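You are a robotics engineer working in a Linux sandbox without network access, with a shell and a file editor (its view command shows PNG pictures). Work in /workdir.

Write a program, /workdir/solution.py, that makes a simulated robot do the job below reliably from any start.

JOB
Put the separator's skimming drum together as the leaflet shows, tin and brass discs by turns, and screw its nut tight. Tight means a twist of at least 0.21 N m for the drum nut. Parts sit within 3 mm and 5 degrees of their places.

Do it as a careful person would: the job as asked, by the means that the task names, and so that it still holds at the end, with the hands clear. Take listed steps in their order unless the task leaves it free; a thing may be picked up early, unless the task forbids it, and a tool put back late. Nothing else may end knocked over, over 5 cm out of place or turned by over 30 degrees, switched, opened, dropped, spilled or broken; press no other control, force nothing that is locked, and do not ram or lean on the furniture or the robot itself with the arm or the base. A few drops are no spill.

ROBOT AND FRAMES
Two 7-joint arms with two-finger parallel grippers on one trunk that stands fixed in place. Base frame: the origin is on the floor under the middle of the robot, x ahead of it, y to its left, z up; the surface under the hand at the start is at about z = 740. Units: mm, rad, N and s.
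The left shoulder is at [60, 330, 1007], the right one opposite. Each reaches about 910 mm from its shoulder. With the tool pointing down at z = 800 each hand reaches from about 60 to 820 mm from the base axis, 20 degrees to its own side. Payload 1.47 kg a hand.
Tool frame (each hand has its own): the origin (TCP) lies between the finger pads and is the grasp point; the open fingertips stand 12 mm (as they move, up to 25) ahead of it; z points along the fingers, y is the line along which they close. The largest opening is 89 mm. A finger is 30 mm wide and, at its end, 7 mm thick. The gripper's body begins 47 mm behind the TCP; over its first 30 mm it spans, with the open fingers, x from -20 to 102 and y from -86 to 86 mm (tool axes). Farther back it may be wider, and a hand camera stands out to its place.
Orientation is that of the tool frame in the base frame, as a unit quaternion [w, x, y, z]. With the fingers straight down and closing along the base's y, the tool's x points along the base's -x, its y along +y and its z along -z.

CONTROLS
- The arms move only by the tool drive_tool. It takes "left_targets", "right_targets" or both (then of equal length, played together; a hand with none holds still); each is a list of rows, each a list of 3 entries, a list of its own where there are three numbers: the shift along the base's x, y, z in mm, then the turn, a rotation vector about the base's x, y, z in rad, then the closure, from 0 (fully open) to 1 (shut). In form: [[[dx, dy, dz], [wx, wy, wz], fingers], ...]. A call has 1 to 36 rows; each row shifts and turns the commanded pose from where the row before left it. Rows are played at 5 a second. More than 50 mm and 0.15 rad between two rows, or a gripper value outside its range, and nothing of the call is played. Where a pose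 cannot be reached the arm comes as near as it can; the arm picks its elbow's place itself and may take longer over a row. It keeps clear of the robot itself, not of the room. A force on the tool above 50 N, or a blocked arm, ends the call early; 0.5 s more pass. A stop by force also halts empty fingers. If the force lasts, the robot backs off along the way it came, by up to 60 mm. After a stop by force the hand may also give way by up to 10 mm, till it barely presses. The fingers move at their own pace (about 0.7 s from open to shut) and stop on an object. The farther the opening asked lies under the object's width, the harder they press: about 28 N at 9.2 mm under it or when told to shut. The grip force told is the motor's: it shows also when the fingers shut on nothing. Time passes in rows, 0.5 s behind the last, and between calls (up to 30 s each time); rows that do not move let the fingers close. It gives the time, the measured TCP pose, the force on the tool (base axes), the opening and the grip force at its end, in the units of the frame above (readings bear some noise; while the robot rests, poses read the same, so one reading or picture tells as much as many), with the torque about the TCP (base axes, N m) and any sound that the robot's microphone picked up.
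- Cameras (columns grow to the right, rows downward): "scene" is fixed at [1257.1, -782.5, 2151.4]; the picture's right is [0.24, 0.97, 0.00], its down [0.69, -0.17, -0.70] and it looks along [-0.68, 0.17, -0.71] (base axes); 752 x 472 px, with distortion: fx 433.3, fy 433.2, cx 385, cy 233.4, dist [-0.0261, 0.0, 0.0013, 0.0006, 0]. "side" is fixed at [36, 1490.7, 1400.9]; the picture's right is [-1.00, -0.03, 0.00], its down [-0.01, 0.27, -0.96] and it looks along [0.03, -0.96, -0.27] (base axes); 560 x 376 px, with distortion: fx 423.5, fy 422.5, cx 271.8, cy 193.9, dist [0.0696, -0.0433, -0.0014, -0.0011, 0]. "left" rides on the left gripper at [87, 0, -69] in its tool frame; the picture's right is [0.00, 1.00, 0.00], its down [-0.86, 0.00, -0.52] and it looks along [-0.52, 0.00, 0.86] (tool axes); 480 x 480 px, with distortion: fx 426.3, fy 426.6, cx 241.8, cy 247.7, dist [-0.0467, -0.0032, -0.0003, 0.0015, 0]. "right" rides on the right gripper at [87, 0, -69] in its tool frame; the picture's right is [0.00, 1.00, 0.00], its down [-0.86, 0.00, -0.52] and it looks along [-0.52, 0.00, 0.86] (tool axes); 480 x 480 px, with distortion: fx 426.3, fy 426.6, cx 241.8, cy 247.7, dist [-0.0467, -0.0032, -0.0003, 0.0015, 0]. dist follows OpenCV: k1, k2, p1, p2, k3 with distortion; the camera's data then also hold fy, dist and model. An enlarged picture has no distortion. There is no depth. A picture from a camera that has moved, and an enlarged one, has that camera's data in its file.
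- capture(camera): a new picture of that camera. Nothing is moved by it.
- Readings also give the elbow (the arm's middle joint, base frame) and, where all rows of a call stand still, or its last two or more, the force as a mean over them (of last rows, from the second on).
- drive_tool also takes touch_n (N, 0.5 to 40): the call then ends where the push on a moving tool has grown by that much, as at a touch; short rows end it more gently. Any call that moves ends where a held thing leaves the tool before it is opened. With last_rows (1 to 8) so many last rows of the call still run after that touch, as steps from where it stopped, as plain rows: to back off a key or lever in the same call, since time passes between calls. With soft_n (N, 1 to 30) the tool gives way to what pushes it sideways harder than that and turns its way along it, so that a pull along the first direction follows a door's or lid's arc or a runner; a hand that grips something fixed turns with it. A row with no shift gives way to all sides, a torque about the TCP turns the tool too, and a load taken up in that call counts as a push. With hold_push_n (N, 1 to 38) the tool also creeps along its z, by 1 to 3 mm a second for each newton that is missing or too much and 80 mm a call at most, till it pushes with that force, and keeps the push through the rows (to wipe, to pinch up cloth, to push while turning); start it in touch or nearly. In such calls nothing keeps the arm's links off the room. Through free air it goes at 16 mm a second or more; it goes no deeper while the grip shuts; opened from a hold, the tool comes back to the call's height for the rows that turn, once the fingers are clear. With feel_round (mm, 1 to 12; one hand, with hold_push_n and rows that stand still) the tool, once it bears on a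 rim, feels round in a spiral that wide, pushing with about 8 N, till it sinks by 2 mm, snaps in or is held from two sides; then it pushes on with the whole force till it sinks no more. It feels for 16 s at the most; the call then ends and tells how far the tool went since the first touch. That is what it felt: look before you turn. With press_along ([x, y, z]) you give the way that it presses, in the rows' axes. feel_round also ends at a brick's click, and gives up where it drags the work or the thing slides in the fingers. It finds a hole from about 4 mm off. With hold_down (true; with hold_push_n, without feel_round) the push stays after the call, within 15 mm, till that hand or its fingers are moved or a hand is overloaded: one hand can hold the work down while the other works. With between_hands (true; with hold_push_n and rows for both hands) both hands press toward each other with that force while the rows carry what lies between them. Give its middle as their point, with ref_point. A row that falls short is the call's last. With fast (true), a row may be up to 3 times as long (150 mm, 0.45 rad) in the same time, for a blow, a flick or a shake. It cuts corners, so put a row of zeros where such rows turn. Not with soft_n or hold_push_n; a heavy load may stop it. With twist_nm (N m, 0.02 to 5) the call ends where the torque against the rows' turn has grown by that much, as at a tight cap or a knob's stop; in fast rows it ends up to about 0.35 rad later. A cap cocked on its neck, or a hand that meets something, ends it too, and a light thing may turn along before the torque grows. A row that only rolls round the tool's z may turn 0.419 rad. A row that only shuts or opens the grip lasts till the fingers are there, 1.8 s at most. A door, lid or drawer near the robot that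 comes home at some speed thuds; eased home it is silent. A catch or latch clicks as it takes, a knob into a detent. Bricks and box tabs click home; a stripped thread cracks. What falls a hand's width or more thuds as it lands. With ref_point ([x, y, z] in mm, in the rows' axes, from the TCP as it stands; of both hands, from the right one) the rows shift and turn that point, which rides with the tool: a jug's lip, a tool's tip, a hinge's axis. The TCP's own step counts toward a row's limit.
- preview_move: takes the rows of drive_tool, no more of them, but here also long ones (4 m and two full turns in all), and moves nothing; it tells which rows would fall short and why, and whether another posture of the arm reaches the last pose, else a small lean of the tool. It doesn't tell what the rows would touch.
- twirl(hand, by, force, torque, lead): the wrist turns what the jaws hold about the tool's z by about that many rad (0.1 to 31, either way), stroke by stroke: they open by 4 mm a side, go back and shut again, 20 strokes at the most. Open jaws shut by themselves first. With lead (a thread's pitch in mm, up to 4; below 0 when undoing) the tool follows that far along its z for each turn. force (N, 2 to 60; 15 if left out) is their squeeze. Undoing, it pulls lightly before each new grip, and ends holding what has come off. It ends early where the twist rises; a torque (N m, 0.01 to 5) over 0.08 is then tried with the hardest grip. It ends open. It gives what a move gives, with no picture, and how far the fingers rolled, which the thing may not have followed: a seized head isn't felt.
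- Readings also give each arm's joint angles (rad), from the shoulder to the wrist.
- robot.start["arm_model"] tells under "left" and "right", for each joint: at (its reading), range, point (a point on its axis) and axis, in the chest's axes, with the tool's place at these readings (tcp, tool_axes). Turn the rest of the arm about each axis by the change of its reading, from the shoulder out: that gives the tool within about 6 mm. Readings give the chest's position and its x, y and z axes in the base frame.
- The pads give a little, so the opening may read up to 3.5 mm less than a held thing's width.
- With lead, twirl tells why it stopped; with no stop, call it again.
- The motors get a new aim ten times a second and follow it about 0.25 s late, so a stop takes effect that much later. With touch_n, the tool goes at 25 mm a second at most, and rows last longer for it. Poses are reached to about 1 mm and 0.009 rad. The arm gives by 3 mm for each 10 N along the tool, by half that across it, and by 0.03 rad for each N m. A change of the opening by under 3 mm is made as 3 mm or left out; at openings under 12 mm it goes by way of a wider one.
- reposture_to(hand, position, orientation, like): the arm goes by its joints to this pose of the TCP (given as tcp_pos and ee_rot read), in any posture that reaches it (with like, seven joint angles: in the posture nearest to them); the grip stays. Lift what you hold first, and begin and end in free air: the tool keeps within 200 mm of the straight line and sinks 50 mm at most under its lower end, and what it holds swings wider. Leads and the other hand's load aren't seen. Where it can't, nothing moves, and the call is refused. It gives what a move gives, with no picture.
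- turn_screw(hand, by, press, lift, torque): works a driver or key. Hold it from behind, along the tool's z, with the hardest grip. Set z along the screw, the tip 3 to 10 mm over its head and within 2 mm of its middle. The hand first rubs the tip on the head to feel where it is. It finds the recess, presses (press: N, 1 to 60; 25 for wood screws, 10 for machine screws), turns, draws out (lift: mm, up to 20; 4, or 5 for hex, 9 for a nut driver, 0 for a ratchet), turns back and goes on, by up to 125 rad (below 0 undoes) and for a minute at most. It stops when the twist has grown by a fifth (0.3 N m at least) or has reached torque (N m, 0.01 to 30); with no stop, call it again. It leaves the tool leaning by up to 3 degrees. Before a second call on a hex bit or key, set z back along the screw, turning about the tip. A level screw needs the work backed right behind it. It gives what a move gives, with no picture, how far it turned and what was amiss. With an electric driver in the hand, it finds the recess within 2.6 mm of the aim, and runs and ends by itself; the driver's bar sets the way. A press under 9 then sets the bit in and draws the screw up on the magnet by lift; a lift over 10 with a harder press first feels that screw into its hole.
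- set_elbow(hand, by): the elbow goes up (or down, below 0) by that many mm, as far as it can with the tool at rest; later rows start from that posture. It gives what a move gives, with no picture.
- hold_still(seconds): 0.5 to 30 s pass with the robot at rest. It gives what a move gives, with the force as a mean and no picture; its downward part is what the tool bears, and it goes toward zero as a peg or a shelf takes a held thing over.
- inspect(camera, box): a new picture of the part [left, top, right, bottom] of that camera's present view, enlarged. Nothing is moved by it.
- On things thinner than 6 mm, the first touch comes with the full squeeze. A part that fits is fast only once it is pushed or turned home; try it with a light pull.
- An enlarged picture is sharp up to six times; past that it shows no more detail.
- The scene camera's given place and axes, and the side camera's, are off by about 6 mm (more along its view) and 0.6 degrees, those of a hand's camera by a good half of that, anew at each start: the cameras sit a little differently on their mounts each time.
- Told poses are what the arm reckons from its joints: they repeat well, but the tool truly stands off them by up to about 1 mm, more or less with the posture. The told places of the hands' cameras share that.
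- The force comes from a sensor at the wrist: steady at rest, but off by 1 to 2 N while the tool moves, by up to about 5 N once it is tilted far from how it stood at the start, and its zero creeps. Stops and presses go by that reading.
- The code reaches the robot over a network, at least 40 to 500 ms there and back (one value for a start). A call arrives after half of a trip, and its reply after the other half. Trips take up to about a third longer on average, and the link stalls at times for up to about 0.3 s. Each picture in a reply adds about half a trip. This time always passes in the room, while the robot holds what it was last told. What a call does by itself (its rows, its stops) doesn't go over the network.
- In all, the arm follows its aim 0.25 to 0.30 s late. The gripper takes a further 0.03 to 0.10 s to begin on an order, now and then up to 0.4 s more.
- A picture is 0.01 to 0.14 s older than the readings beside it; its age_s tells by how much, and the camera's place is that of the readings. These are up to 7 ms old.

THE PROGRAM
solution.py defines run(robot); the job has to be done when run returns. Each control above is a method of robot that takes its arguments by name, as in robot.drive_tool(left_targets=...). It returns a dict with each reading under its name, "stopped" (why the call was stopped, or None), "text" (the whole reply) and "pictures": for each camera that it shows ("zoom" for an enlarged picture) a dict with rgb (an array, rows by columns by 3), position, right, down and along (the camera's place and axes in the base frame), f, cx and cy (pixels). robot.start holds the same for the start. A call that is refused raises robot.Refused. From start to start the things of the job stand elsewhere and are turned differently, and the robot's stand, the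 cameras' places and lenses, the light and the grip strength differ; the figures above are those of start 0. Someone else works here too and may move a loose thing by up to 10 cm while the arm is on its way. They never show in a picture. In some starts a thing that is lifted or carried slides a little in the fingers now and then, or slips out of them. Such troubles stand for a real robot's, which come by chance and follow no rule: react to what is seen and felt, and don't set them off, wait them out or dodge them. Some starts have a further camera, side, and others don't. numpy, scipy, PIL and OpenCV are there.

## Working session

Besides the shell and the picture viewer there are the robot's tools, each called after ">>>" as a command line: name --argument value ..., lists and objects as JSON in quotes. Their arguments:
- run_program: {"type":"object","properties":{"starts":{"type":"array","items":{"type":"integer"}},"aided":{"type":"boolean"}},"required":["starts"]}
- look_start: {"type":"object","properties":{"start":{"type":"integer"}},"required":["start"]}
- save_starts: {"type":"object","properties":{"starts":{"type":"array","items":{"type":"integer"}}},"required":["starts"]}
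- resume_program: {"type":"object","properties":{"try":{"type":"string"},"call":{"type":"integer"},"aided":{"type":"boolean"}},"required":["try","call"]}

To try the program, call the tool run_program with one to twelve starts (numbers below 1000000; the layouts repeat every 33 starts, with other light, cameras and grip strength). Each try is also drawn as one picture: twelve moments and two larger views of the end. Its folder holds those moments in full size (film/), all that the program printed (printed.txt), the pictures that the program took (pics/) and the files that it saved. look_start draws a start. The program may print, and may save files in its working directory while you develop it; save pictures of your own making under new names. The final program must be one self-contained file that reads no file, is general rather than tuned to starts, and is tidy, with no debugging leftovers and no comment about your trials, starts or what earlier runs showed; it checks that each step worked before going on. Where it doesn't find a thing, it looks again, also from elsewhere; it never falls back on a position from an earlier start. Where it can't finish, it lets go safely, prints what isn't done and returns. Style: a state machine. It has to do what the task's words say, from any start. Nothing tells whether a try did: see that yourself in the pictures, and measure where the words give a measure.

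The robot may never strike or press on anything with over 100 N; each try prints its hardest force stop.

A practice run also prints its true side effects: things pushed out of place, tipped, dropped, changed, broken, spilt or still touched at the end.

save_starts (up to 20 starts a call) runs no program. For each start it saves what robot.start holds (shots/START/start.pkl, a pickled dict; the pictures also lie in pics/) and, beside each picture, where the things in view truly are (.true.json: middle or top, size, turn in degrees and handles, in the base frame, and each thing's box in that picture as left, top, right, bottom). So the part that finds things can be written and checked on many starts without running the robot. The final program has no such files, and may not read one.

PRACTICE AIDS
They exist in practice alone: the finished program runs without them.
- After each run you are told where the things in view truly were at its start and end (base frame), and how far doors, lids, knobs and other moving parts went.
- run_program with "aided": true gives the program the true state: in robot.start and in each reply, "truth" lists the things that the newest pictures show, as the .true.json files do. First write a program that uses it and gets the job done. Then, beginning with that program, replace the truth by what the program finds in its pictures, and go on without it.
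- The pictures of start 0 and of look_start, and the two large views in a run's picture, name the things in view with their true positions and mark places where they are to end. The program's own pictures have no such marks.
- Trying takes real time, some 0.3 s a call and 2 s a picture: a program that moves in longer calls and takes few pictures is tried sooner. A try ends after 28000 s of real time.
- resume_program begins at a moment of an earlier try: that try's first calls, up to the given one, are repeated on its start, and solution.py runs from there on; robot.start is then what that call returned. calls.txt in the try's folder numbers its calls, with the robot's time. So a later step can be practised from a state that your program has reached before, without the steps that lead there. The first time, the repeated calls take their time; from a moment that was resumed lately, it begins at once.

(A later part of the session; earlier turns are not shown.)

```bash
cd /workdir && cat src/10_motion.py && sed -n '/CHOOSE 8/,$p' runs/043_start60/trace.txt | cut -c1-220 | head -120
```

```text
"""Put the separator's skimming drum together and screw its nut tight.

The sealing ring, seven discs (tin and brass by turns), the dividing disc, the hood and the nut go onto the
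spindle of the drum's foot. Every part is a solid of revolution, so it is found by fitting its outline to the
edges in the hand cameras' pictures: where it lies, in the fingers, and again in its place.

The states of one part are choose, approach, grip, lift, carry, align, insert, release and check; the nut then
goes through screw and check till it is tight. A part that is moved, slips, tips over or catches leads to
search, lost, set_down, turn_over, nudge or line_up, and from there back into that round.
"""

import contextlib
import itertools
import math
from dataclasses import dataclass, field, replace

import cv2
import numpy as np
from scipy.optimize import least_squares
from scipy.spatial.transform import Rotation

UP = np.array([0.0, 0.0, 1.0])
DOWN = np.diag([-1.0, 1.0, -1.0])
FULL_OPENING = 88.9
CAMERA_SLANT = 0.54          # angle between the fingers and the hand camera's line of sight
PALM, KNUCKLE = 47.0, 21.0   # how far behind the TCP the hand's body and the fingers' links begin


def turn(vector):
    return Rotation.from_rotvec(vector).as_matrix()


def turn_of(matrix):
    return Rotation.from_matrix(matrix).as_rotvec()


def unit(v):
    return v / np.maximum(np.linalg.norm(v, axis=-1, keepdims=True), 1e-9)


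def level(v):
    return v * [1, 1, 0]


def apart(a, b):
    """Level distance between two points."""
    return np.linalg.norm(level(a - b), axis=-1)


def angle_between(R1, R2):
    return np.linalg.norm(turn_of(R1 @ R2.T))


def wrap(angle, period=2 * math.pi):
    return (angle + period / 2) % period - period / 2


def swing(a, b):
    """Rotation vector of the shortest turn from direction a to direction b."""
    return unit(np.cross(a, b)) * math.atan2(np.linalg.norm(np.cross(a, b)), a @ b)


def attitude(yaw, lean=0.0):
    """Tool pointing down, its camera opposite to the heading yaw, its fingers leaning toward that heading."""
    return turn([0, 0, yaw]) @ turn([0, -lean, 0]) @ DOWN


def fingertip(opening):
    """How far the fingertips stand ahead of the TCP at this opening."""
    return 55 * math.sqrt(1 - ((opening - 88.8) / 110 + 0.6448) ** 2) - 30.04


def hand_boxes(opening):
    """The hand as boxes (low and high corner, tool frame); the first six are the fingers and their links."""
    w, t = opening / 2, fingertip(opening)
    finger = np.array([[[-15, w, t - 62], [15, w + 7, t]], [[-13, w, t - 62], [13, w + 17, t - 21]],
                       [[-11, w, -85], [11, w + 42, t - 45]]])
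    rest = [[[-27, -50, -150], [27, 50, -47]], [[30, -14, -115], [102, 14, -64]],
            [[-52, -17, -115], [-20, 17, -79]], [[-45, -45, -260], [45, 45, -150]]]
    return np.concatenate([finger, np.sort(finger * [1, -1, 1], axis=1), rest])


class Arm:
    """One arm: moves to absolute poses and keeps its last joint off its limits."""

    def __init__(self, robot, side):
        self.robot, self.side = robot, side
        self.sign = 1 if side == "left" else -1
        self.reading = robot.start
        model = robot.start["arm_model"][side]
        self.shoulder = np.array(model["point"][0]) + robot.start["chest position"]
        self.closure = 0.0
        camera = robot.start["pictures"][side]
        axes = Rotation.from_matrix(np.array([camera["right"], camera["down"], camera["along"]]).T).as_matrix()
        self.mount = self.R.T @ (camera["position"] - self.p), self.R.T @ axes

    def call(self, control, **arguments):
        self.reading = getattr(self.robot, control)(**arguments)
        return self.reading

    def read(self, name):
        return np.array(self.reading[f"{self.side}_{name}"], float)

    @property
    def p(self):
        return self.read("tcp_pos")

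    @property
    def R(self):
        return Rotation.from_quat(self.read("ee_rot")[[1, 2, 3, 0]]).as_matrix()

    @property
    def opening(self):
        return float(self.read("opening"))

    def is_at(self, p, R):
        return np.linalg.norm(self.p - p) < 5 and angle_between(self.R, R) < 0.05

    def look(self):
        picture = self.robot.capture(camera=self.side)["pictures"][self.side]
        return View(picture, self.p, self.R, self.opening, self.mount)

    def wrist(self, p, R):
        """Shoulder-to-wrist distance, wrist bend, first joint and last joint of the elbow-up posture for a pose."""
        z = R[:, 2]
        flange = p - 247 * z - self.shoulder
        heading = unit(level(flange))
        forearm = unit(heading - 0.45 * UP)
        out = unit(forearm - (forearm @ z) * z)
        roll = math.atan2(out @ R[:, 1], out @ R[:, 0]) * self.sign
        return np.linalg.norm(flange - 76 * out), math.acos(forearm @ z), -self.sign * math.atan2(heading[1], heading[0]), roll

    def can_reach(self, p, R):
        distance, bend, _, roll = self.wrist(p, R)
        return 330 < distance < 641 and bend > 0.45 and abs(roll) < 2.7

    def jump(self, p, R):
        """Go through free air to a pose, taking up the elbow-up posture."""
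        distance, bend, first, last = self.wrist(p, R)
        shoulder, elbow = (float(np.interp(distance, [350, 490, 610], angles)) for angles in ([0.0, 0.1, 0.9], [2.4, 1.85, 1.1]))
        quaternion = Rotation.from_matrix(R).as_quat()[[3, 0, 1, 2]]
        with contextlib.suppress(self.robot.Refused):
            self.call("reposture_to", hand=self.side, position=p.tolist(), orientation=quaternion.tolist(),
                      like=[first, shoulder, 0.0, elbow, 0.0, bend, last])

    def move(self, p=None, R=None, opening=None, step=40.0, rest=0, **guards):
        """Go straight to a pose; gives why the move was stopped, or None."""
        if opening is not None:
            self.closure = float(np.clip(1 - opening / FULL_OPENING, 0, 1))
        p0, R0 = self.p, self.R
        p = p0 if p is None else np.asarray(p, float)
        R = R0 if R is None else R
        tip = swing(R0[:, 2], R[:, 2])
        roll = turn_of((turn(tip) @ R0).T @ R)[2]
        now = self.read("joint angles")[6]
        end = now + wrap(self.wrist(p, turn(tip) @ R0)[3] - now) - self.sign * roll
        roll += self.sign * 2 * math.pi * round((end - self.wrist(p, R)[3]) / (2 * math.pi))
        n = max(1, math.ceil(np.linalg.norm(p - p0) / step), math.ceil(math.hypot(np.linalg.norm(tip), roll) / 0.14))
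        path = [turn(tip * i / n) @ R0 @ turn([0, 0, roll * i / n]) for i in range(n + 1)]
        rows = [[((p - p0) / n).tolist(), turn_of(b @ a.T).tolist(), self.closure] for a, b in zip(path, path[1:])]
        rows += [[[0, 0, 0], [0, 0, 0], self.closure]] * rest
        for i in range(0, len(rows), 36):
            if self.call("drive_tool", **{f"{self.side}_targets": rows[i:i + 36]}, **guards)["stopped"]:
                break
        return self.reading["stopped"]
 309  478.5 CHOOSE 8 try 0
 309  478.5   grasp right [ 639.4 -194.3  774.9] z [  -0.   -0. -100.] x [100.  -0.  -0.] 0
 309  478.5 APPROACH 8 try 1
 312  483.9   pic 80 dividing disc [ 640.5 -195.1  779.2] d [ 1.  -0.8  1.1] tilt 0.2 q 0.91 blue err [ 0.5 -0.1  0.2] (tilt 0 yaw -90.0)
 312  483.9   dots 80 -90.2
 314  485.5   pic 81 dividing disc [ 640.6 -195.4  779.3] d [ 0.1 -0.4  0.1] tilt 0.1 q 0.89 blue err [ 0.6 -0.4  0.3] (tilt 0 yaw -90.0)
 314  485.5   dots 81 -90.2
 314  485.5 GRIP 8 try 1
 315  486.4     drive_tool right [640.6, -194.9, 826.0] F [-0.6, 0.1, 0.2] w 69.8 gf 0.0   
 316  488.8     drive_tool right [640.0, -195.4, 780.1] F [-0.6, 0.2, 0.0] w 69.8 gf 0.1   
 317  491.6     drive_tool right [641.6, -195.5, 771.4] F [-0.4, 0.2, 0.3] w 69.8 gf 0.1 row 9 (right hand): TOUCH  
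 318  493.2     drive_tool right [642.2, -194.9, 774.9] F [-2.0, 0.4, 6.7] w 53.6 gf 22.4   
 318  493.2 LIFT 8 try 1
 319  494.2     drive_tool right [641.1, -195.8, 802.4] F [-0.4, 0.1, -0.1] w 53.6 gf 22.3   
 320  495.6     drive_tool right [641.6, -196.5, 883.4] F [-0.6, 0.0, 0.1] w 53.6 gf 21.9   
 320  495.6 CARRY 8 try 1
 321  498.2     drive_tool right [562.3, 11.4, 869.1] F [-0.6, 0.0, -0.2] w 53.6 gf 22.1   
 322  498.2   pic 82 dividing disc [561.5  10.  875.6] d [ 0.8 -0.9  2.1] tilt 5.7 q 0.73 blue err [ 0.5 -0.   0.6] (tilt 6 yaw -90.0)
 322  498.2   dots 82 -91.1
 322  498.2   pic 82 drum foot [601.1   9.7 800.7] d [ 0.6 -0.6  0.8] tilt 0.0 q 0.81 grey err [ 1.1 -0.3  0.7] (tilt 0 yaw -89.0)
 322  498.2 ALIGN 8 try 1
 323  500.0    yaws [(786, -90), (789, -87), (793, -92), (797, -94), (801, 150), (805, -90), (809, -90), (867, -89)]
 324  500.0   pic 83 dividing disc [601.2   9.3 867.7] d [0.1 0.  0.2] tilt 0.6 q 0.77 blue err [ 0.2 -0.7  0.7] (tilt 1 yaw -89.0)
 324  500.0   dots 83 -89.0
 324  500.0 INSERT 8 try 1
 325  502.8    yaws [(786, -90), (789, -87), (793, -92), (797, -94), (801, 150), (805, -90), (809, -90), (839, -90)]
 325  502.8     drive_tool right [602.3, 10.3, 832.5] F [-0.5, -0.1, 0.4] w 53.6 gf 22.2   
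 326  504.2    yaws [(786, -91), (789, -87), (793, -92), (797, -94), (801, 151), (806, -89), (810, -89), (832, -90)]
 326  504.2     drive_tool right [602.1, 11.0, 825.6] F [-0.5, 0.3, 0.1] w 53.6 gf 22.1 row 5 (right hand): TOUCH  
 327  505.4    yaws [(786, -91), (789, -87), (793, -92), (797, -94), (801, 151), (805, -89), (810, -89), (832, -90)]
 327  505.4     drive_tool right [602.5, 11.0, 825.2] F [-0.3, -0.1, 0.9] w 53.6 gf 22.8 row 3 (right hand): TOUCH  
 328  506.6    yaws [(786, -91), (790, -87), (794, -92), (798, -94), (802, 151), (806, -89), (810, -89), (831, -90)]
 328  506.6     drive_tool right [602.6, 11.2, 824.6] F [-1.1, 0.4, 0.9] w 53.6 gf 22.6 row 3 (right hand): TOUCH  
 328  506.6 LIFT 8 try 1
 329  507.6    yaws [(800, -90), (803, -87), (807, -92), (811, -93), (815, 152), (819, -89), (823, -88), (861, -90)]
 329  507.6     drive_tool right [601.6, 9.9, 854.9] F [-0.5, 0.0, 0.2] w 53.6 gf 22.2   
 330  508.6    yaws [(800, -90), (803, -87), (807, -92), (811, -93), (815, 152), (819, -89), (823, -88), (892, -90)]
 330  508.6     drive_tool right [601.7, 10.9, 885.0] F [-0.8, -0.3, 0.1] w 53.6 gf 22.2   
 330  508.6 CARRY 8 try 1
 331  510.0    yaws [(800, -90), (803, -87), (807, -92), (811, -93), (815, 152), (819, -89), (823, -88)]
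 331  510.0     drive_tool right [562.4, 9.8, 869.0] F [-0.4, 0.1, 0.0] w 53.6 gf 22.0   
 332  510.0   pic 84 dividing disc [561.    9.  875.9] d [-0.4 -0.   0.1] tilt 1.7 q 0.76 blue err [1.  0.  0.9] (tilt 1 yaw -90.0)
 332  510.0   dots 84 -89.6
 332  510.0   pic 84 drum foot [598.9   5.7 805.2] d [-2.3 -4.   4.5] tilt 0.0 q 0.49 grey err [-2.1 -0.3 -8.8] (tilt 0 yaw -90.0)
 332  510.0   pic 84 drum foot [598.9   5.7 805.2] d [-2.3 -4.   4.5] tilt 0.0 q 0.49 grey err [-2.1 -0.3 -8.8] (tilt 0 yaw -90.0)
 332  510.0 ALIGN 8 try 1
 333  511.9    yaws [(866, -90)]
 334  511.9   pic 85 dividing disc [600.4   9.9 867. ] d [-0.2 -0.   0.1] tilt 1.3 q 0.78 blue err [ 0.4 -0.1  1. ] (tilt 1 yaw -90.0)
 334  511.9   dots 85 -89.6
 334  511.9 INSERT 8 try 1
 335  513.1     drive_tool right [602.2, 11.7, 860.2] F [-0.9, 0.0, 0.1] w 53.6 gf 22.0   
 336  515.6    yaws [(838, -90)]
 336  515.6     drive_tool right [601.0, 11.6, 831.6] F [-0.6, -0.3, 0.2] w 53.6 gf 22.3   
 337  517.6    yaws [(821, -90)]
 337  517.6     drive_tool right [601.6, 11.6, 815.0] F [-0.5, 0.1, 0.3] w 53.6 gf 22.4   
 337  517.6 RELEASE 8 try 1
 338  519.0    yaws [(779, -88)]
 339  520.4 CHECK 8 try 1
 341  521.6   pic 86 drum foot [599.8   8.3 799.7] d [-1.3 -1.4 -1. ] tilt 0.0 q 0.22 grey err [-88.2   2.3  22.7] (tilt 115 yaw -90.0)
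 341  521.6   pic 86 drum foot [599.9   7.9 800. ] d [-1.2 -1.9 -0.7] tilt 0.0 q 0.19 grey err [-88.1   1.9  23. ] (tilt 115 yaw -90.0)
 341  521.6   pic 86 dividing disc [600.2   7.6 817.9] d [-0.9 -2.1 -0. ] tilt 1.7 q 0.11 grey err [ 1.2 -7.4 38.9] (tilt 0 yaw -88.0)
 343  524.7   pic 87 drum foot [600.4  11.2 801.5] d [-0.8  1.5  0.8] tilt 0.0 q 0.20 grey err [-87.6   5.2  24.5] (tilt 115 yaw -90.0)
 343  524.7   pic 87 drum foot [597.7  18.1 805.5] d [-3.4  8.4  4.9] tilt 0.0 q 0.16 grey err [-90.3  12.1  28.5] (tilt 115 yaw -90.0)
 343  524.7   pic 86 dividing disc [603.6   5.6 814.7] d [ 2.5 -4.1 -3.1] tilt 0.5 q 0.16 grey err [ 4.6 -9.4 35.7] (tilt 0 yaw -88.0)
 345  529.6   pic 88 drum foot [605.7  10.7 798.5] d [ 4.5  1.  -2.1] tilt 0.0 q 0.19 grey err [-82.3   4.7  21.5] (tilt 115 yaw -90.0)
 345  529.6   pic 88 drum foot [605.8  10.6 798.2] d [ 4.7  0.9 -2.4] tilt 0.0 q 0.19 grey err [-82.2   4.6  21.2] (tilt 115 yaw -90.0)
 345  529.6   pic 86 dividing disc [603.2   5.6 814.4] d [ 2.1 -4.1 -3.5] tilt 0.8 q 0.17 grey err [ 4.2 -9.4 35.4] (tilt 0 yaw -88.0)
 349  534.7   pic*2 89 dividing disc [605.1  12.1 824.8] d [4.  2.4 2. ] tilt 109.0 q 0.25 grey err [ 6.1 -2.9 45.8] (tilt 0 yaw -88.0)
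 349  534.7   pic*2 89 dividing disc [609.7   1.3 848.8] d [ 8.5 -8.4 10.7] tilt 97.9 q 0.29 grey err [ 10.7 -13.7  69.8] (tilt 0 yaw -88.0)
 349  534.7 CHOOSE 8 try 1
 349  534.7 SEARCH 8 try 2
 351  545.9   pic*1 91 dividing disc [599.4  16.6 764.5] d [-0.7 -0.3 -3.2] tilt 178.9 q 0.28 None err [  0.4   1.6 -14.5] (tilt 0 yaw -88.0)
 351  545.9   pic*1 91 dividing disc [ 746.7 -143.   769.5] d [-5.  -1.5  1.8] tilt 96.4 q 0.24 grey err [ 147.7 -158.    -9.5] (tilt 0 yaw -88.0)
 351  545.9   pic*1 91 dividing disc [ 387.3 -170.9  767.7] d [0. 0. 0.] tilt 0.0 q 0.00 grey err [-211.7 -185.9  -11.3] (tilt 0 yaw -88.0)
 351  545.9   pic*1 91 dividing disc [395.  169.1 765.9] d [ 6.2  1.9 -1.8] tilt 120.7 q 0.07 grey err [-204.   154.1  -13.1] (tilt 0 yaw -88.0)
 351  545.9   pic*1 91 dividing disc [488.1 222.6 766.6] d [-3.4 -6.4 -1.1] tilt 162.8 q 0.47 grey err [-110.9  207.6  -12.4] (tilt 0 yaw -88.0)
 351  545.9   pic*1 91 dividing disc [488.5 137.3 768.7] d [11.9 11.4  1. ] tilt 96.7 q 0.22 grey err [-110.5  122.3  -10.3] (tilt 0 yaw -88.0)
 353  551.5   pic*1 92 dividing disc [605.2   9.9 767.7] d [0. 0. 0.] tilt 0.0 q 0.00 None err [  6.2  -5.1 -11.3] (tilt 0 yaw -88.0)
 353  551.5   pic*1 92 dividing disc [ 491.1 -278.2  762. ] d [16.3  1.3 -5.7] tilt 64.2 q 0.22 grey err [-107.9 -293.2  -17. ] (tilt 0 yaw -88.0)
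 353  551.5   pic*1 92 dividing disc [488.3  27.4 766. ] d [12.6  8.8 -1.6] tilt 118.7 q 0.31 grey err [-110.7   12.4  -13. ] (tilt 0 yaw -88.0)
 353  551.5   pic*1 92 dividing disc [ 755.9 -141.   770.1] d [4.  2.1 2.4] tilt 83.0 q 0.23 grey err [ 156.9 -156.    -8.9] (tilt 0 yaw -88.0)
 353  551.5   pic*1 92 dividing disc [479.6 -92.2 766.2] d [ 4.2  0.5 -1.4] tilt 117.2 q 0.32 grey err [-119.4 -107.2  -12.8] (tilt 0 yaw -88.0)
 353  551.5   pic*1 92 dividing disc [ 490.2 -190.2  762.3] d [15.2 13.1 -5.4] tilt 64.9 q 0.40 grey err [-108.8 -205.2  -16.7] (tilt 0 yaw -88.0)
 356  560.9   pic*1 93 dividing disc [604.5  17.6 771.3] d [ 1.7 -3.1  3.6] tilt 168.2 q 0.47 blue err [ 5.5  2.6 -7.7] (tilt 0 yaw -88.0)
 356  560.9   pic*1 93 dividing disc [475.8 201.4 767.5] d [-1.  -2.3 -0.2] tilt 89.2 q 0.33 grey err [-123.2  186.4  -11.5] (tilt 0 yaw -88.0)
 356  560.9   pic*1 93 dividing disc [616.1 366.4 768.2] d [-5.6 -1.   0.5] tilt 62.4 q 0.39 grey err [ 17.1 351.4 -10.8] (tilt 0 yaw -88.0)
 356  560.9   pic*1 93 dividing disc [483.6 294.2 771.1] d [ 7.4 14.6  3.4] tilt 73.5 q 0.45 grey err [-115.4  279.2   -7.9] (tilt 0 yaw -88.0)
 356  560.9   pic*1 93 dividing disc [476.6  85.1 767.7] d [-1.3  2.3 -0. ] tilt 92.3 q 0.30 grey err [-122.4   70.1  -11.3] (tilt 0 yaw -88.0)
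 356  560.9   pic*1 93 dividing disc [490.7 -15.9 764.1] d [11.9 -1.4 -3.6] tilt 120.7 q 0.28 grey err [-108.3  -30.9  -14.9] (tilt 0 yaw -88.0)
 360  569.5   pic*2 94 dividing disc [618.3  15.5 776.1] d [13.8 -2.1  4.8] tilt 96.5 q 0.21 grey err [19.3  0.5 -2.9] (tilt 0 yaw -88.0)
 362  573.5   pic*1 96 dividing disc [599.4  15.8 762.9] d [-0.4  0.1 -4.8] tilt 177.6 q 0.00 None err [  0.4   0.8 -16.1] (tilt 0 yaw -88.0)
 362  573.5   pic*1 96 dividing disc [ 748.1 -141.8  767.1] d [-6.4  1.3 -0.6] tilt 94.2 q 0.15 grey err [ 149.1 -156.8  -11.9] (tilt 0 yaw -88.0)
 362  573.5   pic*1 96 dividing disc [ 382.3 -159.7  767.5] d [ 0.8 -0.6 -0.2] tilt 121.9 q 0.23 grey err [-216.7 -174.7  -11.5] (tilt 0 yaw -88.0)
 362  573.5   pic*1 96 dividing disc [487.9 137.4 768.9] d [13.9 12.3  1.2] tilt 106.2 q 0.23 grey err [-111.1  122.4  -10.1] (tilt 0 yaw -88.0)
 362  573.5   pic*1 96 dividing disc [487.4 222.  766. ] d [-3.6 -6.3 -1.7] tilt 131.0 q 0.49 grey err [-111.6  207.   -13. ] (tilt 0 yaw -88.0)
 362  573.5   pic*1 96 dividing disc [382.6 168.5 770.2] d [1.9 7.4 2.5] tilt 82.8 q 0.31 grey err [-216.4  153.5   -8.8] (tilt 0 yaw -88.0)
 365  582.7   pic*1 97 dividing disc [600.1  -0.  767.7] d [0. 0. 0.] tilt 0.0 q 0.00 None err [  1.1 -15.  -11.3] (tilt 0 yaw -88.0)
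 365  582.7   pic*1 97 dividing disc [ 771.6 -131.   767.7] d [0. 0. 0.] tilt 0.0 q 0.00 None err [ 172.6 -146.   -11.3] (tilt 0 yaw -88.0)
 365  582.7   pic*1 97 dividing disc [477.2  -4.1 765.1] d [ 4.6 -4.8 -2.6] tilt 131.9 q 0.31 grey err [-121.8  -19.1  -13.9] (tilt 0 yaw -88.0)
 365  582.7   pic*1 97 dividing disc [ 339.1 -399.1  767.7] d [0. 0. 0.] tilt 0.0 q 0.00 grey err [-259.9 -414.1  -11.3] (tilt 0 yaw -88.0)
 365  582.7   pic*1 97 dividing disc [340.2 -58.4 766.6] d [ 1.2 -2.4 -1. ] tilt 60.2 q 0.08 grey err [-258.8  -73.4  -12.4] (tilt 0 yaw -88.0)
 365  582.7   pic*1 97 dividing disc [473.1 -91.3 768.4] d [2.5 5.1 0.7] tilt 122.9 q 0.22 grey err [-125.9 -106.3  -10.6] (tilt 0 yaw -88.0)
 368  590.7   pic*1 98 dividing disc [605.5  28.6 769.2] d [ 4.6 -0.5  1.5] tilt 119.2 q 0.48 yellow err [ 6.5 13.6 -9.8] (tilt 0 yaw -88.0)
 368  590.7   pic*1 98 dividing disc [343.2  72.2 767.7] d [0. 0. 0.] tilt 0.0 q 0.00 grey err [-255.8   57.2  -11.3] (tilt 0 yaw -88.0)
 368  590.7   pic*1 98 dividing disc [464.  453.5 769.1] d [-16.1  -7.4   1.4] tilt 100.5 q 0.37 grey err [-135.   438.5   -9.9] (tilt 0 yaw -88.0)
 368  590.7   pic*1 98 dividing disc [490.3 177.9 767.6] d [15.8 -8.3 -0.1] tilt 82.8 q 0.26 grey err [-108.7  162.9  -11.4] (tilt 0 yaw -88.0)
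 368  590.7   pic*1 98 dividing disc [395.2  94.9 769.6] d [-2.9 -0.9  1.9] tilt 127.9 q 0.11 grey err [-203.8   79.9   -9.4] (tilt 0 yaw -88.0)
 368  590.7   pic*1 98 dividing disc [474.4 111.5 768. ] d [-4.8 -2.6  0.3] tilt 121.4 q 0.30 grey err [-124.6   96.5  -11. ] (tilt 0 yaw -88.0)
 370  597.8   pic*1 99 dividing disc [600.8  15.4 767.7] d [0. 0. 0.] tilt 0.0 q 0.00 None err [  1.8   0.4 -11.3] (tilt 0 yaw -88.0)
 370  597.8   pic*1 99 dividing disc [ 757.6 -111.8  777.1] d [ 0.2 -2.2  9.4] tilt 108.6 q 0.35 grey err [ 158.6 -126.8   -1.9] (tilt 0 yaw -88.0)
 373  604.6   pic*1 100 dividing disc [ 754.5 -113.   767.7] d [0. 0. 0.] tilt 0.0 q 0.00 None err [ 155.5 -128.   -11.3] (tilt 0 yaw -88.0)
 373  604.6   pic*1 100 dividing disc [ 553.3 -170.5  767.7] d [0. 0. 0.] tilt 0.0 q 0.00 None err [ -45.7 -185.5  -11.3] (tilt 0 yaw -88.0)
 373  604.6   pic*1 100 dividing disc [ 508.7 -159.2  767.7] d [0. 0. 0.] tilt 0.0 q 0.00 grey err [ -90.3 -174.2  -11.3] (tilt 0 yaw -88.0)
 373  604.6   pic*1 100 dividing disc [ 503.1 -491.   772.4] d [-3.7 -8.8  4.7] tilt 123.4 q 0.34 grey err [ -95.9 -506.    -6.6] (tilt 0 yaw -88.0)
 373  604.6   pic*1 100 dividing disc [ 665.7 -549.3  769.1] d [ 1.3 -4.3  1.5] tilt 122.4 q 0.32 grey err [  66.7 -564.3   -9.9] (tilt 0 yaw -88.0)
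 373  604.6   pic*1 100 dividing disc [ 508.9 -310.8  766.4] d [ 1.1  1.7 -1.2] tilt 120.8 q 0.33 grey err [ -90.1 -325.8  -12.6] (tilt 0 yaw -88.0)
 376  611.4   pic*1 101 dividing disc [521.4 508.2 772.5] d [ 8.2 16.6  4.9] tilt 88.7 q 0.50 grey err [-77.6 493.2  -6.5] (tilt 0 yaw -88.0)
 376  611.4   pic*1 101 dividing disc [624.4 561.4 766.7] d [-5.6 -7.4 -1. ] tilt 104.4 q 0.58 grey err [ 25.4 546.4 -12.3] (tilt 0 yaw -88.0)
 376  611.4   pic*1 101 dividing disc [514.4 176.4 767.7] d [0. 0. 0.] tilt 0.0 q 0.00 grey err [-84.6 161.4 -11.3] (tilt 0 yaw -88.0)
 376  611.4   pic*1 101 dividing disc [561.  189.9 767.7] d [0. 0. 0.] tilt 0.0 q 0.00 grey err [-38.  174.9 -11.3] (tilt 0 yaw -88.0)
```

```bash
cd /workdir && cat src/30_plan.py && sed -n '/CHOOSE 5 try 0/,/CHOOSE 6 try 0/p' runs/043_start60/trace.txt | grep -v 'pic\*' | cut -c1-200 | head -90
```

```text
def clearance(p, R, opening, points):
    """Least distance from the hand at a pose to the points, below 0 inside it."""
    boxes = hand_boxes(opening)
    q = (points - p) @ R
    q = q[((q > boxes.min((0, 1)) - 20) & (q < boxes.max((0, 1)) + 20)).all(1), None]
    gap = np.maximum(boxes[:, 0] - q, q - boxes[:, 1])
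    return float((np.linalg.norm(np.maximum(gap, 0), axis=2) + np.minimum(gap.max(2), 0)).min(initial=20))


def corners(R, opening):
    """The corners of each of the hand's boxes, from the TCP, with the hand turned as R."""
    boxes = hand_boxes(opening)
    return np.stack([boxes[:, pick, (0, 1, 2)] for pick in itertools.product((0, 1), repeat=3)], 1) @ R.T


def lowest_height(R, opening):
    """How high over a surface the TCP must stay: the fingers may come down to it, the rest of the hand not."""
    heights = corners(R, opening)[..., 2]
    return max(-heights[:6].min(), 7 - heights[6:].min())


@dataclass(eq=False)
class Grasp:
    arm: Arm
    part: Body
    R: np.ndarray
    wall: int      # for the ring, the side of it that the fingers pinch; 0 for a grip across the part
    shift: float   # how far the fingers stand off the part's middle, along their width, to keep clear of a neighbour
    floor: float   # height of the surface under the part

    @property
    def opening(self):
        return min(self.part.kind.width + (12 if self.wall else 16), FULL_OPENING)

    @property
    def away(self):
        """The way from which the hand comes: as near to upward as keeps the fingers beside the part."""
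        return unit(UP - self.R[2, 1] * self.R[:, 1])

    @property
    def p(self):
        """Where the TCP must be. Of a leaning finger, the lower corner takes the part."""
        kind, R = self.part.kind, self.R
        aside = R[:, 0] * np.clip(self.shift + 40 * R[2, 0], -8, 8)
        p = self.part.world(kind.band * UP) + self.wall * 28.3 * R[:, 1] + aside + (kind.depth - fingertip(kind.width)) * R[:, 2]
        too_low = self.floor + 1 - p[2] - corners(R, kind.width)[:6, :, 2].min()
        return p + R[:, 2] * max(too_low, 0) / R[2, 2]

    @property
    def tips(self):
        """Height of the fingers' lowest corner."""
        return self.p[2] + corners(self.R, self.part.kind.width)[:6, :, 2].min()
 134  200.6 CHOOSE 5 try 0
 134  200.6   grasp left [639.3 215.3 775.8] z [  -0.   -0. -100.] x [100.   1.  -0.] 0
 134  200.6 APPROACH 5 try 1
 137  205.8   pic 36 tin disc [639.5 216.1 774.3] d [0.1 0.8 0.6] tilt 0.3 q 0.86 grey err [-0.5  1.1 -0.7] (tilt 0 yaw -90.0)
 137  205.8   dots 36 -89.5
 139  207.3   pic 37 tin disc [639.6 215.8 774.7] d [ 0.1 -0.2  0.4] tilt 0.3 q 0.89 grey err [-0.4  0.8 -0.3] (tilt 0 yaw -90.0)
 139  207.3   dots 37 -89.5
 139  207.3 GRIP 5 try 1
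 140  208.3     drive_tool left [639.1, 216.0, 817.4] F [-0.2, 0.1, -0.1] w 69.8 gf 0.1   
 141  210.3     drive_tool left [639.8, 216.2, 780.2] F [-0.3, -0.1, 0.2] w 69.8 gf 0.1   
 142  212.7     drive_tool left [639.9, 215.9, 772.2] F [-0.3, 0.0, 0.0] w 69.8 gf 0.0   
 143  214.3     drive_tool left [640.5, 215.6, 774.6] F [0.2, 0.2, 2.7] w 53.6 gf 24.5   
 143  214.3 LIFT 5 try 1
 144  215.4     drive_tool left [640.1, 215.6, 803.0] F [-0.3, 0.2, -0.3] w 53.6 gf 25.1   
 145  216.8     drive_tool left [639.7, 216.3, 884.1] F [-0.3, 0.1, -0.5] w 53.6 gf 24.6   
 145  216.8 CARRY 5 try 1
 146  219.4     drive_tool left [561.5, 9.2, 871.4] F [-0.3, 0.0, -0.2] w 53.6 gf 24.7   
 147  219.4   pic 38 tin disc [560.9   9.  871.7] d [ 0.2 -0.5  0.2] tilt 1.1 q 0.88 grey err [-0.1  1.  -0.3] (tilt 2 yaw -90.0)
 147  219.4   dots 38 -90.0
 147  219.4   pic 38 drum foot [600.   11.3 799.5] d [-0.4  0.9 -1.3] tilt 0.0 q 0.83 grey err [-0.   1.3 -0.5] (tilt 0 yaw -90.0)
 147  219.4 ALIGN 5 try 1
 148  221.2    yaws [(786, -91), (790, -86), (794, -90), (798, -91), (863, -95)]
 149  221.2   pic 39 tin disc [599.9  11.7 863.1] d [ 0.  -0.   0.9] tilt 0.2 q 0.82 grey err [-0.1  0.7  0.1] (tilt 0 yaw -95.0)
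 149  221.2   dots 39 -93.6
 149  221.2 INSERT 5 try 1
 150  224.0    yaws [(786, -91), (790, -86), (794, -90), (798, -91), (835, -91)]
 150  224.0     drive_tool left [600.3, 11.9, 833.4] F [-0.1, 0.3, -0.1] w 53.6 gf 24.2   
 151  226.2    yaws [(786, -91), (790, -86), (794, -90), (798, -91), (814, -91)]
 151  226.2     drive_tool left [601.0, 11.5, 812.9] F [-0.6, 0.2, 0.6] w 53.6 gf 24.4 row 8 (left hand): TOUCH  
 152  227.3     drive_tool left [601.1, 11.6, 812.9] F [0.0, 0.3, 1.1] w 53.6 gf 24.5 row 3 (left hand): TOUCH  
 153  228.6    yaws [(786, -91), (790, -86), (794, -91), (798, -92), (814, -91)]
 153  228.6     drive_tool left [600.9, 11.4, 813.0] F [0.1, -0.2, 0.9] w 53.6 gf 24.5 row 3 (left hand): TOUCH  
 153  228.6 LIFT 5 try 1
 154  229.5    yaws [(786, -91), (790, -87), (794, -91), (798, -92), (844, -91)]
 154  229.5     drive_tool left [600.2, 11.7, 842.4] F [-0.2, 0.2, -0.6] w 53.6 gf 24.1   
 155  230.5    yaws [(786, -91), (790, -87), (794, -91), (798, -92), (885, -91)]
 155  230.5     drive_tool left [600.6, 12.1, 883.5] F [-0.2, 0.3, -0.4] w 53.6 gf 24.6   
 155  230.5 CARRY 5 try 1
 156  231.9    yaws [(786, -91), (790, -87), (794, -91), (798, -92)]
 156  231.9     drive_tool left [560.2, 9.3, 869.0] F [-0.1, 0.2, -0.1] w 53.6 gf 24.6   
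 157  231.9   pic 40 tin disc [559.6   9.  870.2] d [-0.  0. -0.] tilt 0.1 q 0.87 grey err [-0.4  1.   0.2] (tilt 1 yaw -91.0)
 157  231.9   dots 40 -90.3
 157  231.9   pic 40 drum foot [599.7  11.7 799.6] d [-0.2  0.4  0. ] tilt 0.0 q 0.80 grey err [-0.3  1.7 -0.4] (tilt 0 yaw -90.0)
 157  231.9 ALIGN 5 try 1
 158  233.7    yaws [(786, -91), (790, -87), (794, -91), (798, -92), (863, -91)]
 159  233.7   pic 41 tin disc [600.4  11.8 862.8] d [0. 0. 0.] tilt 0.2 q 0.83 grey err [ 0.4  0.8 -0.2] (tilt 1 yaw -91.0)
 159  233.7   dots 41 -89.8
 159  233.7 INSERT 5 try 1
 160  234.9     drive_tool left [598.6, 13.0, 861.7] F [-0.1, 0.0, -0.2] w 53.6 gf 24.2   
 161  237.5    yaws [(786, -91), (790, -87), (794, -91), (798, -92), (834, -91)]
 161  237.5     drive_tool left [599.7, 12.7, 832.5] F [0.2, -0.7, 0.1] w 53.6 gf 24.6   
 162  239.6    yaws [(786, -91), (790, -87), (794, -91), (798, -92), (814, -91)]
 162  239.6     drive_tool left [599.6, 11.9, 813.1] F [0.5, -0.9, 0.7] w 53.6 gf 25.1 row 8 (left hand): TOUCH  
 163  240.8    yaws [(786, -91), (790, -87), (794, -91), (798, -93), (814, -91)]
 163  240.8     drive_tool left [599.7, 11.9, 813.0] F [0.1, -0.9, 0.4] w 53.6 gf 24.7 row 3 (left hand): TOUCH  
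 164  242.0     drive_tool left [599.6, 11.9, 812.9] F [0.0, -0.4, 0.7] w 53.6 gf 24.7 row 3 (left hand): TOUCH  
 164  242.0 LIFT 5 try 1
 165  243.0    yaws [(786, -91), (790, -87), (794, -91), (798, -93), (844, -91)]
 165  243.0     drive_tool left [599.3, 13.1, 842.8] F [-0.2, 0.2, -0.6] w 53.6 gf 24.3   
 166  244.0    yaws [(786, -91), (790, -87), (794, -91), (798, -93), (886, -91)]
 166  244.0     drive_tool left [598.9, 12.7, 884.4] F [-0.3, 0.4, -0.2] w 53.6 gf 24.2   
 166  244.0 CARRY 5 try 1
 167  245.4    yaws [(786, -91), (790, -87), (794, -91), (798, -93)]
 167  245.4     drive_tool left [560.7, 9.6, 867.7] F [-0.2, 0.1, -0.2] w 53.6 gf 24.9   
 168  245.4   pic 42 tin disc [560.2   9.3 868.9] d [ 0.1 -0.   0. ] tilt 0.5 q 0.88 grey err [ 0.2  0.3 -0.1] (tilt 1 yaw -91.0)
 168  245.4   dots 42 -90.6
 168  245.4   pic 42 drum foot [599.4  11.4 799.7] d [-0.3 -0.4  0.2] tilt 0.0 q 0.83 grey err [-0.6  0.4 -0.3] (tilt 0 yaw -90.0)
 168  245.4 ALIGN 5 try 1
 169  247.3    yaws [(786, -91), (790, -87), (794, -91), (798, -93), (863, -91)]
 170  247.3   pic 43 tin disc [599.7  11.6 862.6] d [-0.  0. -0.] tilt 0.2 q 0.85 grey err [-0.3  0.6 -0.4] (tilt 0 yaw -91.0)
 170  247.3   dots 43 -89.8
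 170  247.3 INSERT 5 try 1
 171  248.5     drive_tool left [600.4, 9.7, 861.3] F [-0.2, 0.2, -0.3] w 53.6 gf 24.6   
 172  251.1    yaws [(786, -91), (790, -87), (794, -91), (798, -93), (835, -91)]
 172  251.1     drive_tool left [599.9, 10.8, 833.2] F [-0.2, 0.2, -0.2] w 53.6 gf 24.7   
 173  253.2    yaws [(786, -91), (790, -87), (794, -91), (798, -93), (814, -91)]
 173  253.2     drive_tool left [600.4, 9.6, 812.3] F [0.1, -0.2, 0.1] w 53.6 gf 24.7 row 8 (left hand): TOUCH  
 174  254.4    yaws [(786, -91), (790, -87), (794, -92), (798, -94), (813, -91)]
 174  254.4     drive_tool left [600.2, 9.7, 812.1] F [-0.2, 0.0, 0.0] w 53.6 gf 24.9 row 3 (left hand): TOUCH  
 175  255.5    yaws [(786, -91), (790, -88), (794, -92), (798, -94), (813, -91)]
 175  255.5     drive_tool left [600.9, 9.4, 811.9] F [-0.6, 0.1, 0.5] w 53.6 gf 24.5 row 3 (left hand): TOUCH  
 175  255.5 SET_DOWN 5 try 1
 176  257.4    yaws [(786, -90), (790, -87), (794, -92), (798, -95), (893, -91)]
 176  257.4     drive_tool left [601.1, 9.7, 891.9] F [-0.5, 0.0, 0.1] w 53.6 gf 24.4   
 177  259.4    yaws [(786, -90), (790, -87), (794, -92), (798, -95)]
 177  259.4     drive_tool left [720.0, 250.9, 891.2] F [-0.3, 0.0, -0.8] w 53.3 gf 23.4   
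 178  261.0     drive_tool left [719.7, 252.6, 789.2] F [-0.3, 0.0, -0.1] w 52.7 gf 22.5   
 179  263.1     drive_tool left [720.4, 251.6, 774.9] F [-0.2, 0.0, 0.3] w 52.7 gf 22.7 row 8 (left hand): TOUCH  
 180  264.5     drive_tool left [720.3, 251.6, 774.9] F [-0.3, 0.0, -0.1] w 63.5 gf 0.2   
 181  266.3     drive_tool left [720.0, 251.8, 892.1] F [-0.2, 0.1, -0.1] w 63.5 gf 0.0   
```

```bash
cd /workdir && sed -n '/def plan_set_down/,/def take_stock/p' src/40_job.py && sed -n '1,140p' src/25_shapes.py
```

```text
    def plan_set_down(self):
        """The hand's pose that sets the held part on a free spot of the board, as upright as may be; or None."""
        arm, held = self.arm, self.held
        points = np.concatenate([b.surface for b in self.bodies()])
        lean = np.clip(math.atan2(-held.axis[0], -held.axis[2]), *STEEPEST)
        best, least = None, math.inf
        for x, y in itertools.product(range(-60, 141, 20), range(-240, 241, 30)):
            spot = self.foot.p + [x, y, BOARD]
            free = min([apart(points, spot).min(), *(apart(p, spot) - 35 for p in self.rails)]) - held.shape.radius
            for yaw in np.radians(np.arange(0, 360, 20)) if free > 12 else ():
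                R = attitude(yaw, lean)
                part = held.carried(0, R)
                p = spot - level(part.p) + max(-part.surface[:, 2].min(), lowest_height(R, FULL_OPENING)) * UP
                cost = max(0, 40 - free) / 4 + apart(spot, arm.p) / 100 + angle_between(R, arm.R)
                cost += 6 * sum(angle_between(R, F) < 0.4 for F in self.failed)
                if cost < least and all(arm.can_reach(p + z * UP, R) for z in (0, 120)):
                    room = self.room(p, R, held.kind.width + 16, points)
                    if room > 5 and cost + (20 - room) / 2 < least:
                        best, least = (p, R), cost + (20 - room) / 2
        return best

    # The states

    def start(self):
        for arm in self.arms:
            self.park(arm)
        return self.find_foot

    def find_foot(self):
        for spot in ((660, 30), (660, 230), (660, -200), (500, -100), (500, 150)):
            feet = self.spot(self.look_down(spot, TABLETOP + 420), FOOT, TABLETOP - TABLE)
            if feet:
                self.foot = Body(FOOT, max(feet, key=lambda b: b.quality).p)
                if all(self.calibrate(arm) or self.calibrate(arm) for arm in self.arms):
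                    return self.survey
        return self.give_up

    def survey(self):
        """Find the parts that stand on the board."""
        found = []
        for lookout in LOOKOUTS[:2]:
            view = self.look_down(self.foot.p[:2] + lookout, self.board + 400)
            for kind, height in ((RING, 10), (TIN, 23), (BRASS, 23), (DIVIDER, 27), (HOOD, 29), (NUT, 7)):
                found += filter(None, (self.follow(b, view, (1, 2, 0.02)) for b in self.spot(view, kind, self.board + height)))
        for body in sorted(found, key=lambda b: -b.quality):
            if all(apart(body.p, b.p) > 0.8 * (body.shape.radius + b.shape.radius) for b in (self.foot, *self.loose)):
                self.loose.append(body)
        discs = [b for b in self.loose if b.kind in DISCS]
        headings = np.array([b.heading for b in discs])
        self.dots = min(headings, key=lambda h: np.abs(wrap(headings - h, 2 * math.pi / 3)).sum(), default=0.0)
        self.pegs = [Body(PEG, level(b.p) + (self.board + PEG.shape.half) * UP) for b in discs]
        self.rails = [b.p for b in self.loose if b.kind is RING]
        self.last_seen = self.foot.p
        return self.choose

    def search(self):
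        """Look from one place after another for a part that is missing, whichever way it lies."""
        kind = self.missing()
        for spot in (self.last_seen, *(self.foot.p[:2] + lookout for lookout in LOOKOUTS)):
            view, others = self.look_down(spot, self.board + 400), self.bodies()
            places = [p for p in view.patches(kind, self.board + 15)
                      if p[0] < self.foot.p[0] + LEAFLET + 30 and all(apart(p, b.p) > 12 for b in self.loose)]
            leads = [fit_any_way(kind, p, [view], others) for p in places[:6]]
            leads = [b for b in leads if b.quality > 0.45 and view.colour(b, others) == kind.colour]
            for lead in sorted(leads, key=lambda b: -b.quality)[:2]:
                body = self.examine(kind, [lead.p])
                if body:
                    return self.take_stock(body)
        return self.give_up

    def take_stock(self, body):


@dataclass(eq=False)
class Kind:
    name: str
    colour: str
    shape: Shape
    rim: tuple = (0, 0)      # radius and height of the circle by which it is spotted from above
    band: float = 0.0        # height at which the fingers take it
    width: float = 0.0       # opening of the fingers on it
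    depth: float = 0.0       # how far the fingertips go past that height where there is room
    reversible: bool = False
    slack: tuple = (2.3, 2.6, 0.06)   # how far aside, how far too high or low and how tilted it may look in its place


CONE = Shape((7.6, 5), (13.1, 5), (26.2, -9), (27.1, -9), (27.1, -6.4), (12.3, 9), (7.6, 9))
RING = Kind("sealing ring", "red", Shape(*[(30.5 + 2 * math.cos(a), 2 * math.sin(a)) for a in np.arange(16) * math.pi / 8]),
            (30.5, 0), 0, 8.4, 2, True, (2.3, 2.3, 0.12))
TIN = Kind("tin disc", "grey", CONE, (27, -7), -7.7, 54, 6)
BRASS = replace(TIN, name="brass disc", colour="yellow")
DIVIDER = Kind("dividing disc", "blue", Shape((7.6, 1), (13.1, 1), (26.2, -13), (27.1, -13), (27.1, -10.4), (12.3, 5),
                                              (10.7, 5), (10.7, 13), (7.8, 13)), (27, -11), -11.7, 54, 6)
HOOD = Kind("drum hood", "grey", Shape((7.6, 21), (14, 21), (31, 4), (31, -29), (32.5, -29), (32.5, 4.8), (15, 21.8),
                                       (15, 28.4), (14.5, 29), (7.6, 29)), (32.5, 5), -6, 65, 10)
NUT = Kind("drum nut", "yellow", Shape((7.25, -6.5), (14.8, -6.5), (14.8, 5.6), (14.35, 6.5), (7.25, 6.5)),
           (14.7, 6), 0, 29.5, 5, True, (2.5, 6, 0.15))
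FOOT = Kind("drum foot", "grey", Shape((0, -32.4), (36.8, -32.4), (37.5, -30), (37.5, -20.7), (35.3, -20.7), (33.8, -22.2),
                                       (33.8, -27.5), (27.5, -27.5), (26.3, -25), (21, -25), (12, -15.5), (12, -9.5), (7, -9.5),
                                       (7, 42.5), (4.9, 47.5), (3.8, 47.5), (0, 44)), (37.5, -21))
PEG = Kind("peg", "wood", Shape((0, -17), (10.5, -17), (10.5, 12), (6.3, 12), (6.3, 15), (4.2, 17), (0, 17)))
SOCKET = Kind("socket", "wood", Shape((0, -8), (42, -8), (42, 8), (0, 8)))
DISCS = (TIN, BRASS, DIVIDER)

# The leaflet's order, and the height of each part's middle over the middle of the foot.
STEPS = [(RING, -25.7), *[((TIN, BRASS)[i % 2], -13.7 + 3.85 * i) for i in range(7)], (DIVIDER, 17.2), (HOOD, 5.3), (NUT, 50.0)]

# Heights over the middle of the foot.
NUT_HOME = 41.0
SPINDLE_TOP = 47.5
BOARD = -48.0
TABLE = -60.0

# Points all over the board, from the middle of the foot.
BOARD_TOP = np.array([(x, y, BOARD) for x in range(-100, 181, 5) for y in range(-280, 281, 5)])

TABLETOP = 740.0         # about how high the table is
LEAFLET = 187.0          # how far behind the foot the leaning leaflet meets the table
PITCH = 1.5              # of the spindle's thread
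TIGHT = 0.21             # the least twist for the nut, N m
TRIES = 24               # for one part
SQUEEZE = 9.5            # how far under a part's width the fingers are told to shut
STEEPEST = (-1.4, 0.7)   # the leans between which the hand can come down to the board

# Places, from the foot, over which the camera looks for a part.
LOOKOUTS = [(85, -140), (85, 140), (-10, 0), (-50, -230), (-50, 230), (140, 0), (120, -340), (120, 340)]
```

```bash
cd /workdir && sed -n '/CHOOSE 5 try 0/,/CHOOSE 6 try 0/p' runs/043_start60/trace.txt | grep -v 'pic\*' | grep -v yaws | cut -c1-170 | sed -n '66,150p'
```

```text
 178  261.0     drive_tool left [719.7, 252.6, 789.2] F [-0.3, 0.0, -0.1] w 52.7 gf 22.5   
 179  263.1     drive_tool left [720.4, 251.6, 774.9] F [-0.2, 0.0, 0.3] w 52.7 gf 22.7 row 8 (left hand): TOUCH  
 180  264.5     drive_tool left [720.3, 251.6, 774.9] F [-0.3, 0.0, -0.1] w 63.5 gf 0.2   
 181  266.3     drive_tool left [720.0, 251.8, 892.1] F [-0.2, 0.1, -0.1] w 63.5 gf 0.0   
 181  266.3 CHOOSE 5 try 1
 181  266.3 SEARCH 5 try 2
 187  276.2   dots 45 -102.1
 187  276.2   dots 45 -102.1
 187  276.2 CHOOSE 5 try 2
 187  276.2   grasp left [720.8 250.8 775.1] z [   3.   -0. -100.] x [100.   5.   3.] 0
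 187  276.2 APPROACH 5 try 3
 190  281.3   pic 47 tin disc [719.7 251.1 760.5] d [-0.3  0.4 -0.7] tilt 0.8 q 0.80 grey err [-0.3  1.1 -0.5] (tilt 0 yaw -102.0)
 190  281.3   dots 47 -102.1
 192  282.8   pic 48 tin disc [719.5 250.8 760.8] d [-0.2 -0.3  0.2] tilt 0.4 q 0.78 grey err [-0.5  0.8 -0.2] (tilt 0 yaw -102.0)
 192  282.8   dots 48 -102.1
 192  282.8 GRIP 5 try 3
 193  283.8     drive_tool left [719.6, 250.9, 804.5] F [0.0, 0.2, -0.2] w 69.8 gf 0.0   
 194  285.3     drive_tool left [720.5, 250.4, 780.3] F [-0.1, 0.1, 0.0] w 69.8 gf 0.0   
 195  287.9     drive_tool left [720.7, 250.5, 772.0] F [-0.2, 0.3, -0.1] w 69.8 gf 0.1   
 196  289.7     drive_tool left [720.6, 250.8, 775.1] F [0.2, -0.7, 2.2] w 53.6 gf 22.0   
 196  289.7 LIFT 5 try 3
 197  290.7     drive_tool left [720.9, 250.8, 802.7] F [-0.2, 0.0, -0.6] w 53.6 gf 21.9   
 198  292.1     drive_tool left [720.1, 250.9, 883.9] F [-0.1, 0.0, 0.0] w 53.6 gf 22.0   
 198  292.1 CARRY 5 try 3
 199  295.1     drive_tool left [562.0, 0.6, 884.5] F [0.0, 0.1, -0.3] w 53.6 gf 22.4   
 200  295.1   pic 49 tin disc [560.9   0.  870.3] d [ 0.1 -0.3  0.1] tilt 0.1 q 0.84 grey err [-0.1  0.  -0.7] (tilt 0 yaw -90.0)
 200  295.1   dots 49 -88.9
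 200  295.1   pic 49 drum foot [600.5  10.5 799.5] d [ 1.1 -0.8 -0.2] tilt 0.0 q 0.87 grey err [ 0.5  0.5 -0.5] (tilt 0 yaw -89.0)
 200  295.1 ALIGN 5 try 3
 201  296.3     drive_tool left [595.7, 10.4, 877.7] F [-0.5, 0.3, -0.4] w 40.3 gf 0.1 row 3 (left hand): the held thing left the tool  
 201  296.3 LOST 5 try 3
 203  298.5 CHECK 5 try 3
 205  299.9   pic 50 drum foot [600.6  10.4 799.7] d [ 0.1 -0.1  0.1] tilt 0.0 q 0.81 grey err [ 0.6  0.4 -0.3] (tilt 0 yaw -89.0)
 205  299.9   pic 50 tin disc [600.9  10.3 798.9] d [ 0.3 -0.1 -2.4] tilt 1.3 q 0.79 yellow err [-0.1  1.3  4.9] (tilt 0 yaw -92.0)
 207  302.8   pic 51 drum foot [600.7  10.6 799.7] d [0.2 0.2 0. ] tilt 0.0 q 0.82 grey err [ 0.7  0.6 -0.3] (tilt 0 yaw -89.0)
 207  302.8   pic 50 tin disc [600.7  10.4 798.5] d [-0.  -0.2 -2.9] tilt 1.0 q 0.84 yellow err [-0.3  1.4  4.5] (tilt 0 yaw -92.0)
 209  307.6   pic 52 drum foot [600.9   9.8 799.5] d [ 0.1 -0.8 -0.2] tilt 0.0 q 0.83 grey err [ 0.9 -0.2 -0.5] (tilt 0 yaw -89.0)
 209  307.6   pic 50 tin disc [600.8  10.2 798.8] d [-0.   0.5 -2.5] tilt 0.9 q 0.78 yellow err [-0.2  1.2  4.8] (tilt 0 yaw -92.0)
 213  312.6 CHOOSE 5 try 3
 213  312.6 SEARCH 5 try 4
 220  332.4   dots 56 None
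 220  332.4 CHOOSE 5 try 4
 220  332.4   grasp right [559.6 -42.3 786.2] z [   1.    2. -100.] x [-50. -87.  -3.] 0
 220  332.4 APPROACH 5 try 5
 223  341.7   pic 58 tin disc [558.9 -43.3 762.1] d [-0.3 -0.5 -0.5] tilt 179.7 q 0.75 grey err [-0.1 -0.3  1.1] (tilt 180 yaw 56.0)
 223  341.7   dots 58 None
 225  343.3   pic 59 tin disc [558.7 -43.3 761.8] d [-0.2  0.  -0.3] tilt 179.8 q 0.88 grey err [-0.3 -0.3  0.8] (tilt 180 yaw 56.0)
 225  343.3   dots 59 None
 225  343.3 GRIP 5 try 5
 226  344.2     drive_tool right [559.3, -42.6, 805.5] F [-0.6, 0.3, 0.1] w 69.8 gf 0.1   
 227  346.0     drive_tool right [558.7, -42.7, 785.6] F [-0.2, 0.4, 0.0] w 69.8 gf 0.1   
 228  347.8     drive_tool right [558.7, -42.7, 785.8] F [-0.9, 0.1, 2.6] w 53.6 gf 25.4   
 228  347.8 LIFT 5 try 5
 229  348.8     drive_tool right [558.6, -42.9, 815.8] F [-0.3, 0.4, -0.4] w 53.6 gf 25.1   
 230  350.2     drive_tool right [558.7, -42.8, 891.8] F [-0.4, 0.3, -0.2] w 53.6 gf 24.7   
 230  350.2 TURN_OVER 5 try 5
 232  357.0   pic 60 tin disc [ 559.5   25.  1008.9] d [0.5 0.1 0. ] tilt 89.8 q 0.77 grey err [ 1.5 -0.   0.9] (tilt 90 yaw 177.0)
 232  357.0   dots 60 None
 234  365.1     drive_tool left [559.2, 33.3, 1009.5] F [0.5, -0.6, -3.5] w 72.5 gf 0.1   
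 238  373.1 CARRY 5 try 5
 239  376.5     drive_tool left [561.0, 10.6, 878.3] F [0.1, 0.0, -0.3] w 53.6 gf 22.0   
 240  376.5   pic 61 tin disc [560.2  10.5 870.7] d [-1.1  0.3  0.7] tilt 1.1 q 0.86 grey err [ 0.2  0.5 -0.3] (tilt 1 yaw 95.0)
 240  376.5   dots 61 -145.1
 240  376.5   pic 61 drum foot [600.5  10.6 799.5] d [-0.4  0.8 -0.1] tilt 0.0 q 0.82 grey err [ 0.5  0.6 -0.5] (tilt 0 yaw -89.0)
 240  376.5 ALIGN 5 try 5
 242  379.1   pic 62 tin disc [600.3  10.3 862.3] d [ 0. -0.  0.] tilt 0.1 q 0.87 grey err [ 0.3  0.3 -0.7] (tilt 0 yaw 150.0)
 242  379.1   dots 62 -89.4
 242  379.1 INSERT 5 try 5
 243  381.8     drive_tool left [600.4, 10.9, 841.6] F [0.2, -0.1, 0.0] w 53.6 gf 22.7   
 244  384.4     drive_tool left [601.3, 11.6, 813.2] F [-0.2, -0.2, -0.3] w 53.6 gf 22.0   
 244  384.4 RELEASE 5 try 5
 246  387.2 CHECK 5 try 5
 248  389.6   pic 63 drum foot [600.2  10.5 799.7] d [-0.2 -0.   0.2] tilt 0.0 q 0.78 grey err [ 0.2  0.5 -0.3] (tilt 0 yaw -89.0)
 248  389.6   pic 63 tin disc [600.   11.3 801. ] d [-0.2  0.8 -0.4] tilt 0.2 q 0.71 grey err [ 0.   1.3 -1. ] (tilt 0 yaw 151.0)
 248  389.6   dots 63 -89.1
 248  389.6   dots 63 -89.2
 248  389.6 CHOOSE 6 try 0
```

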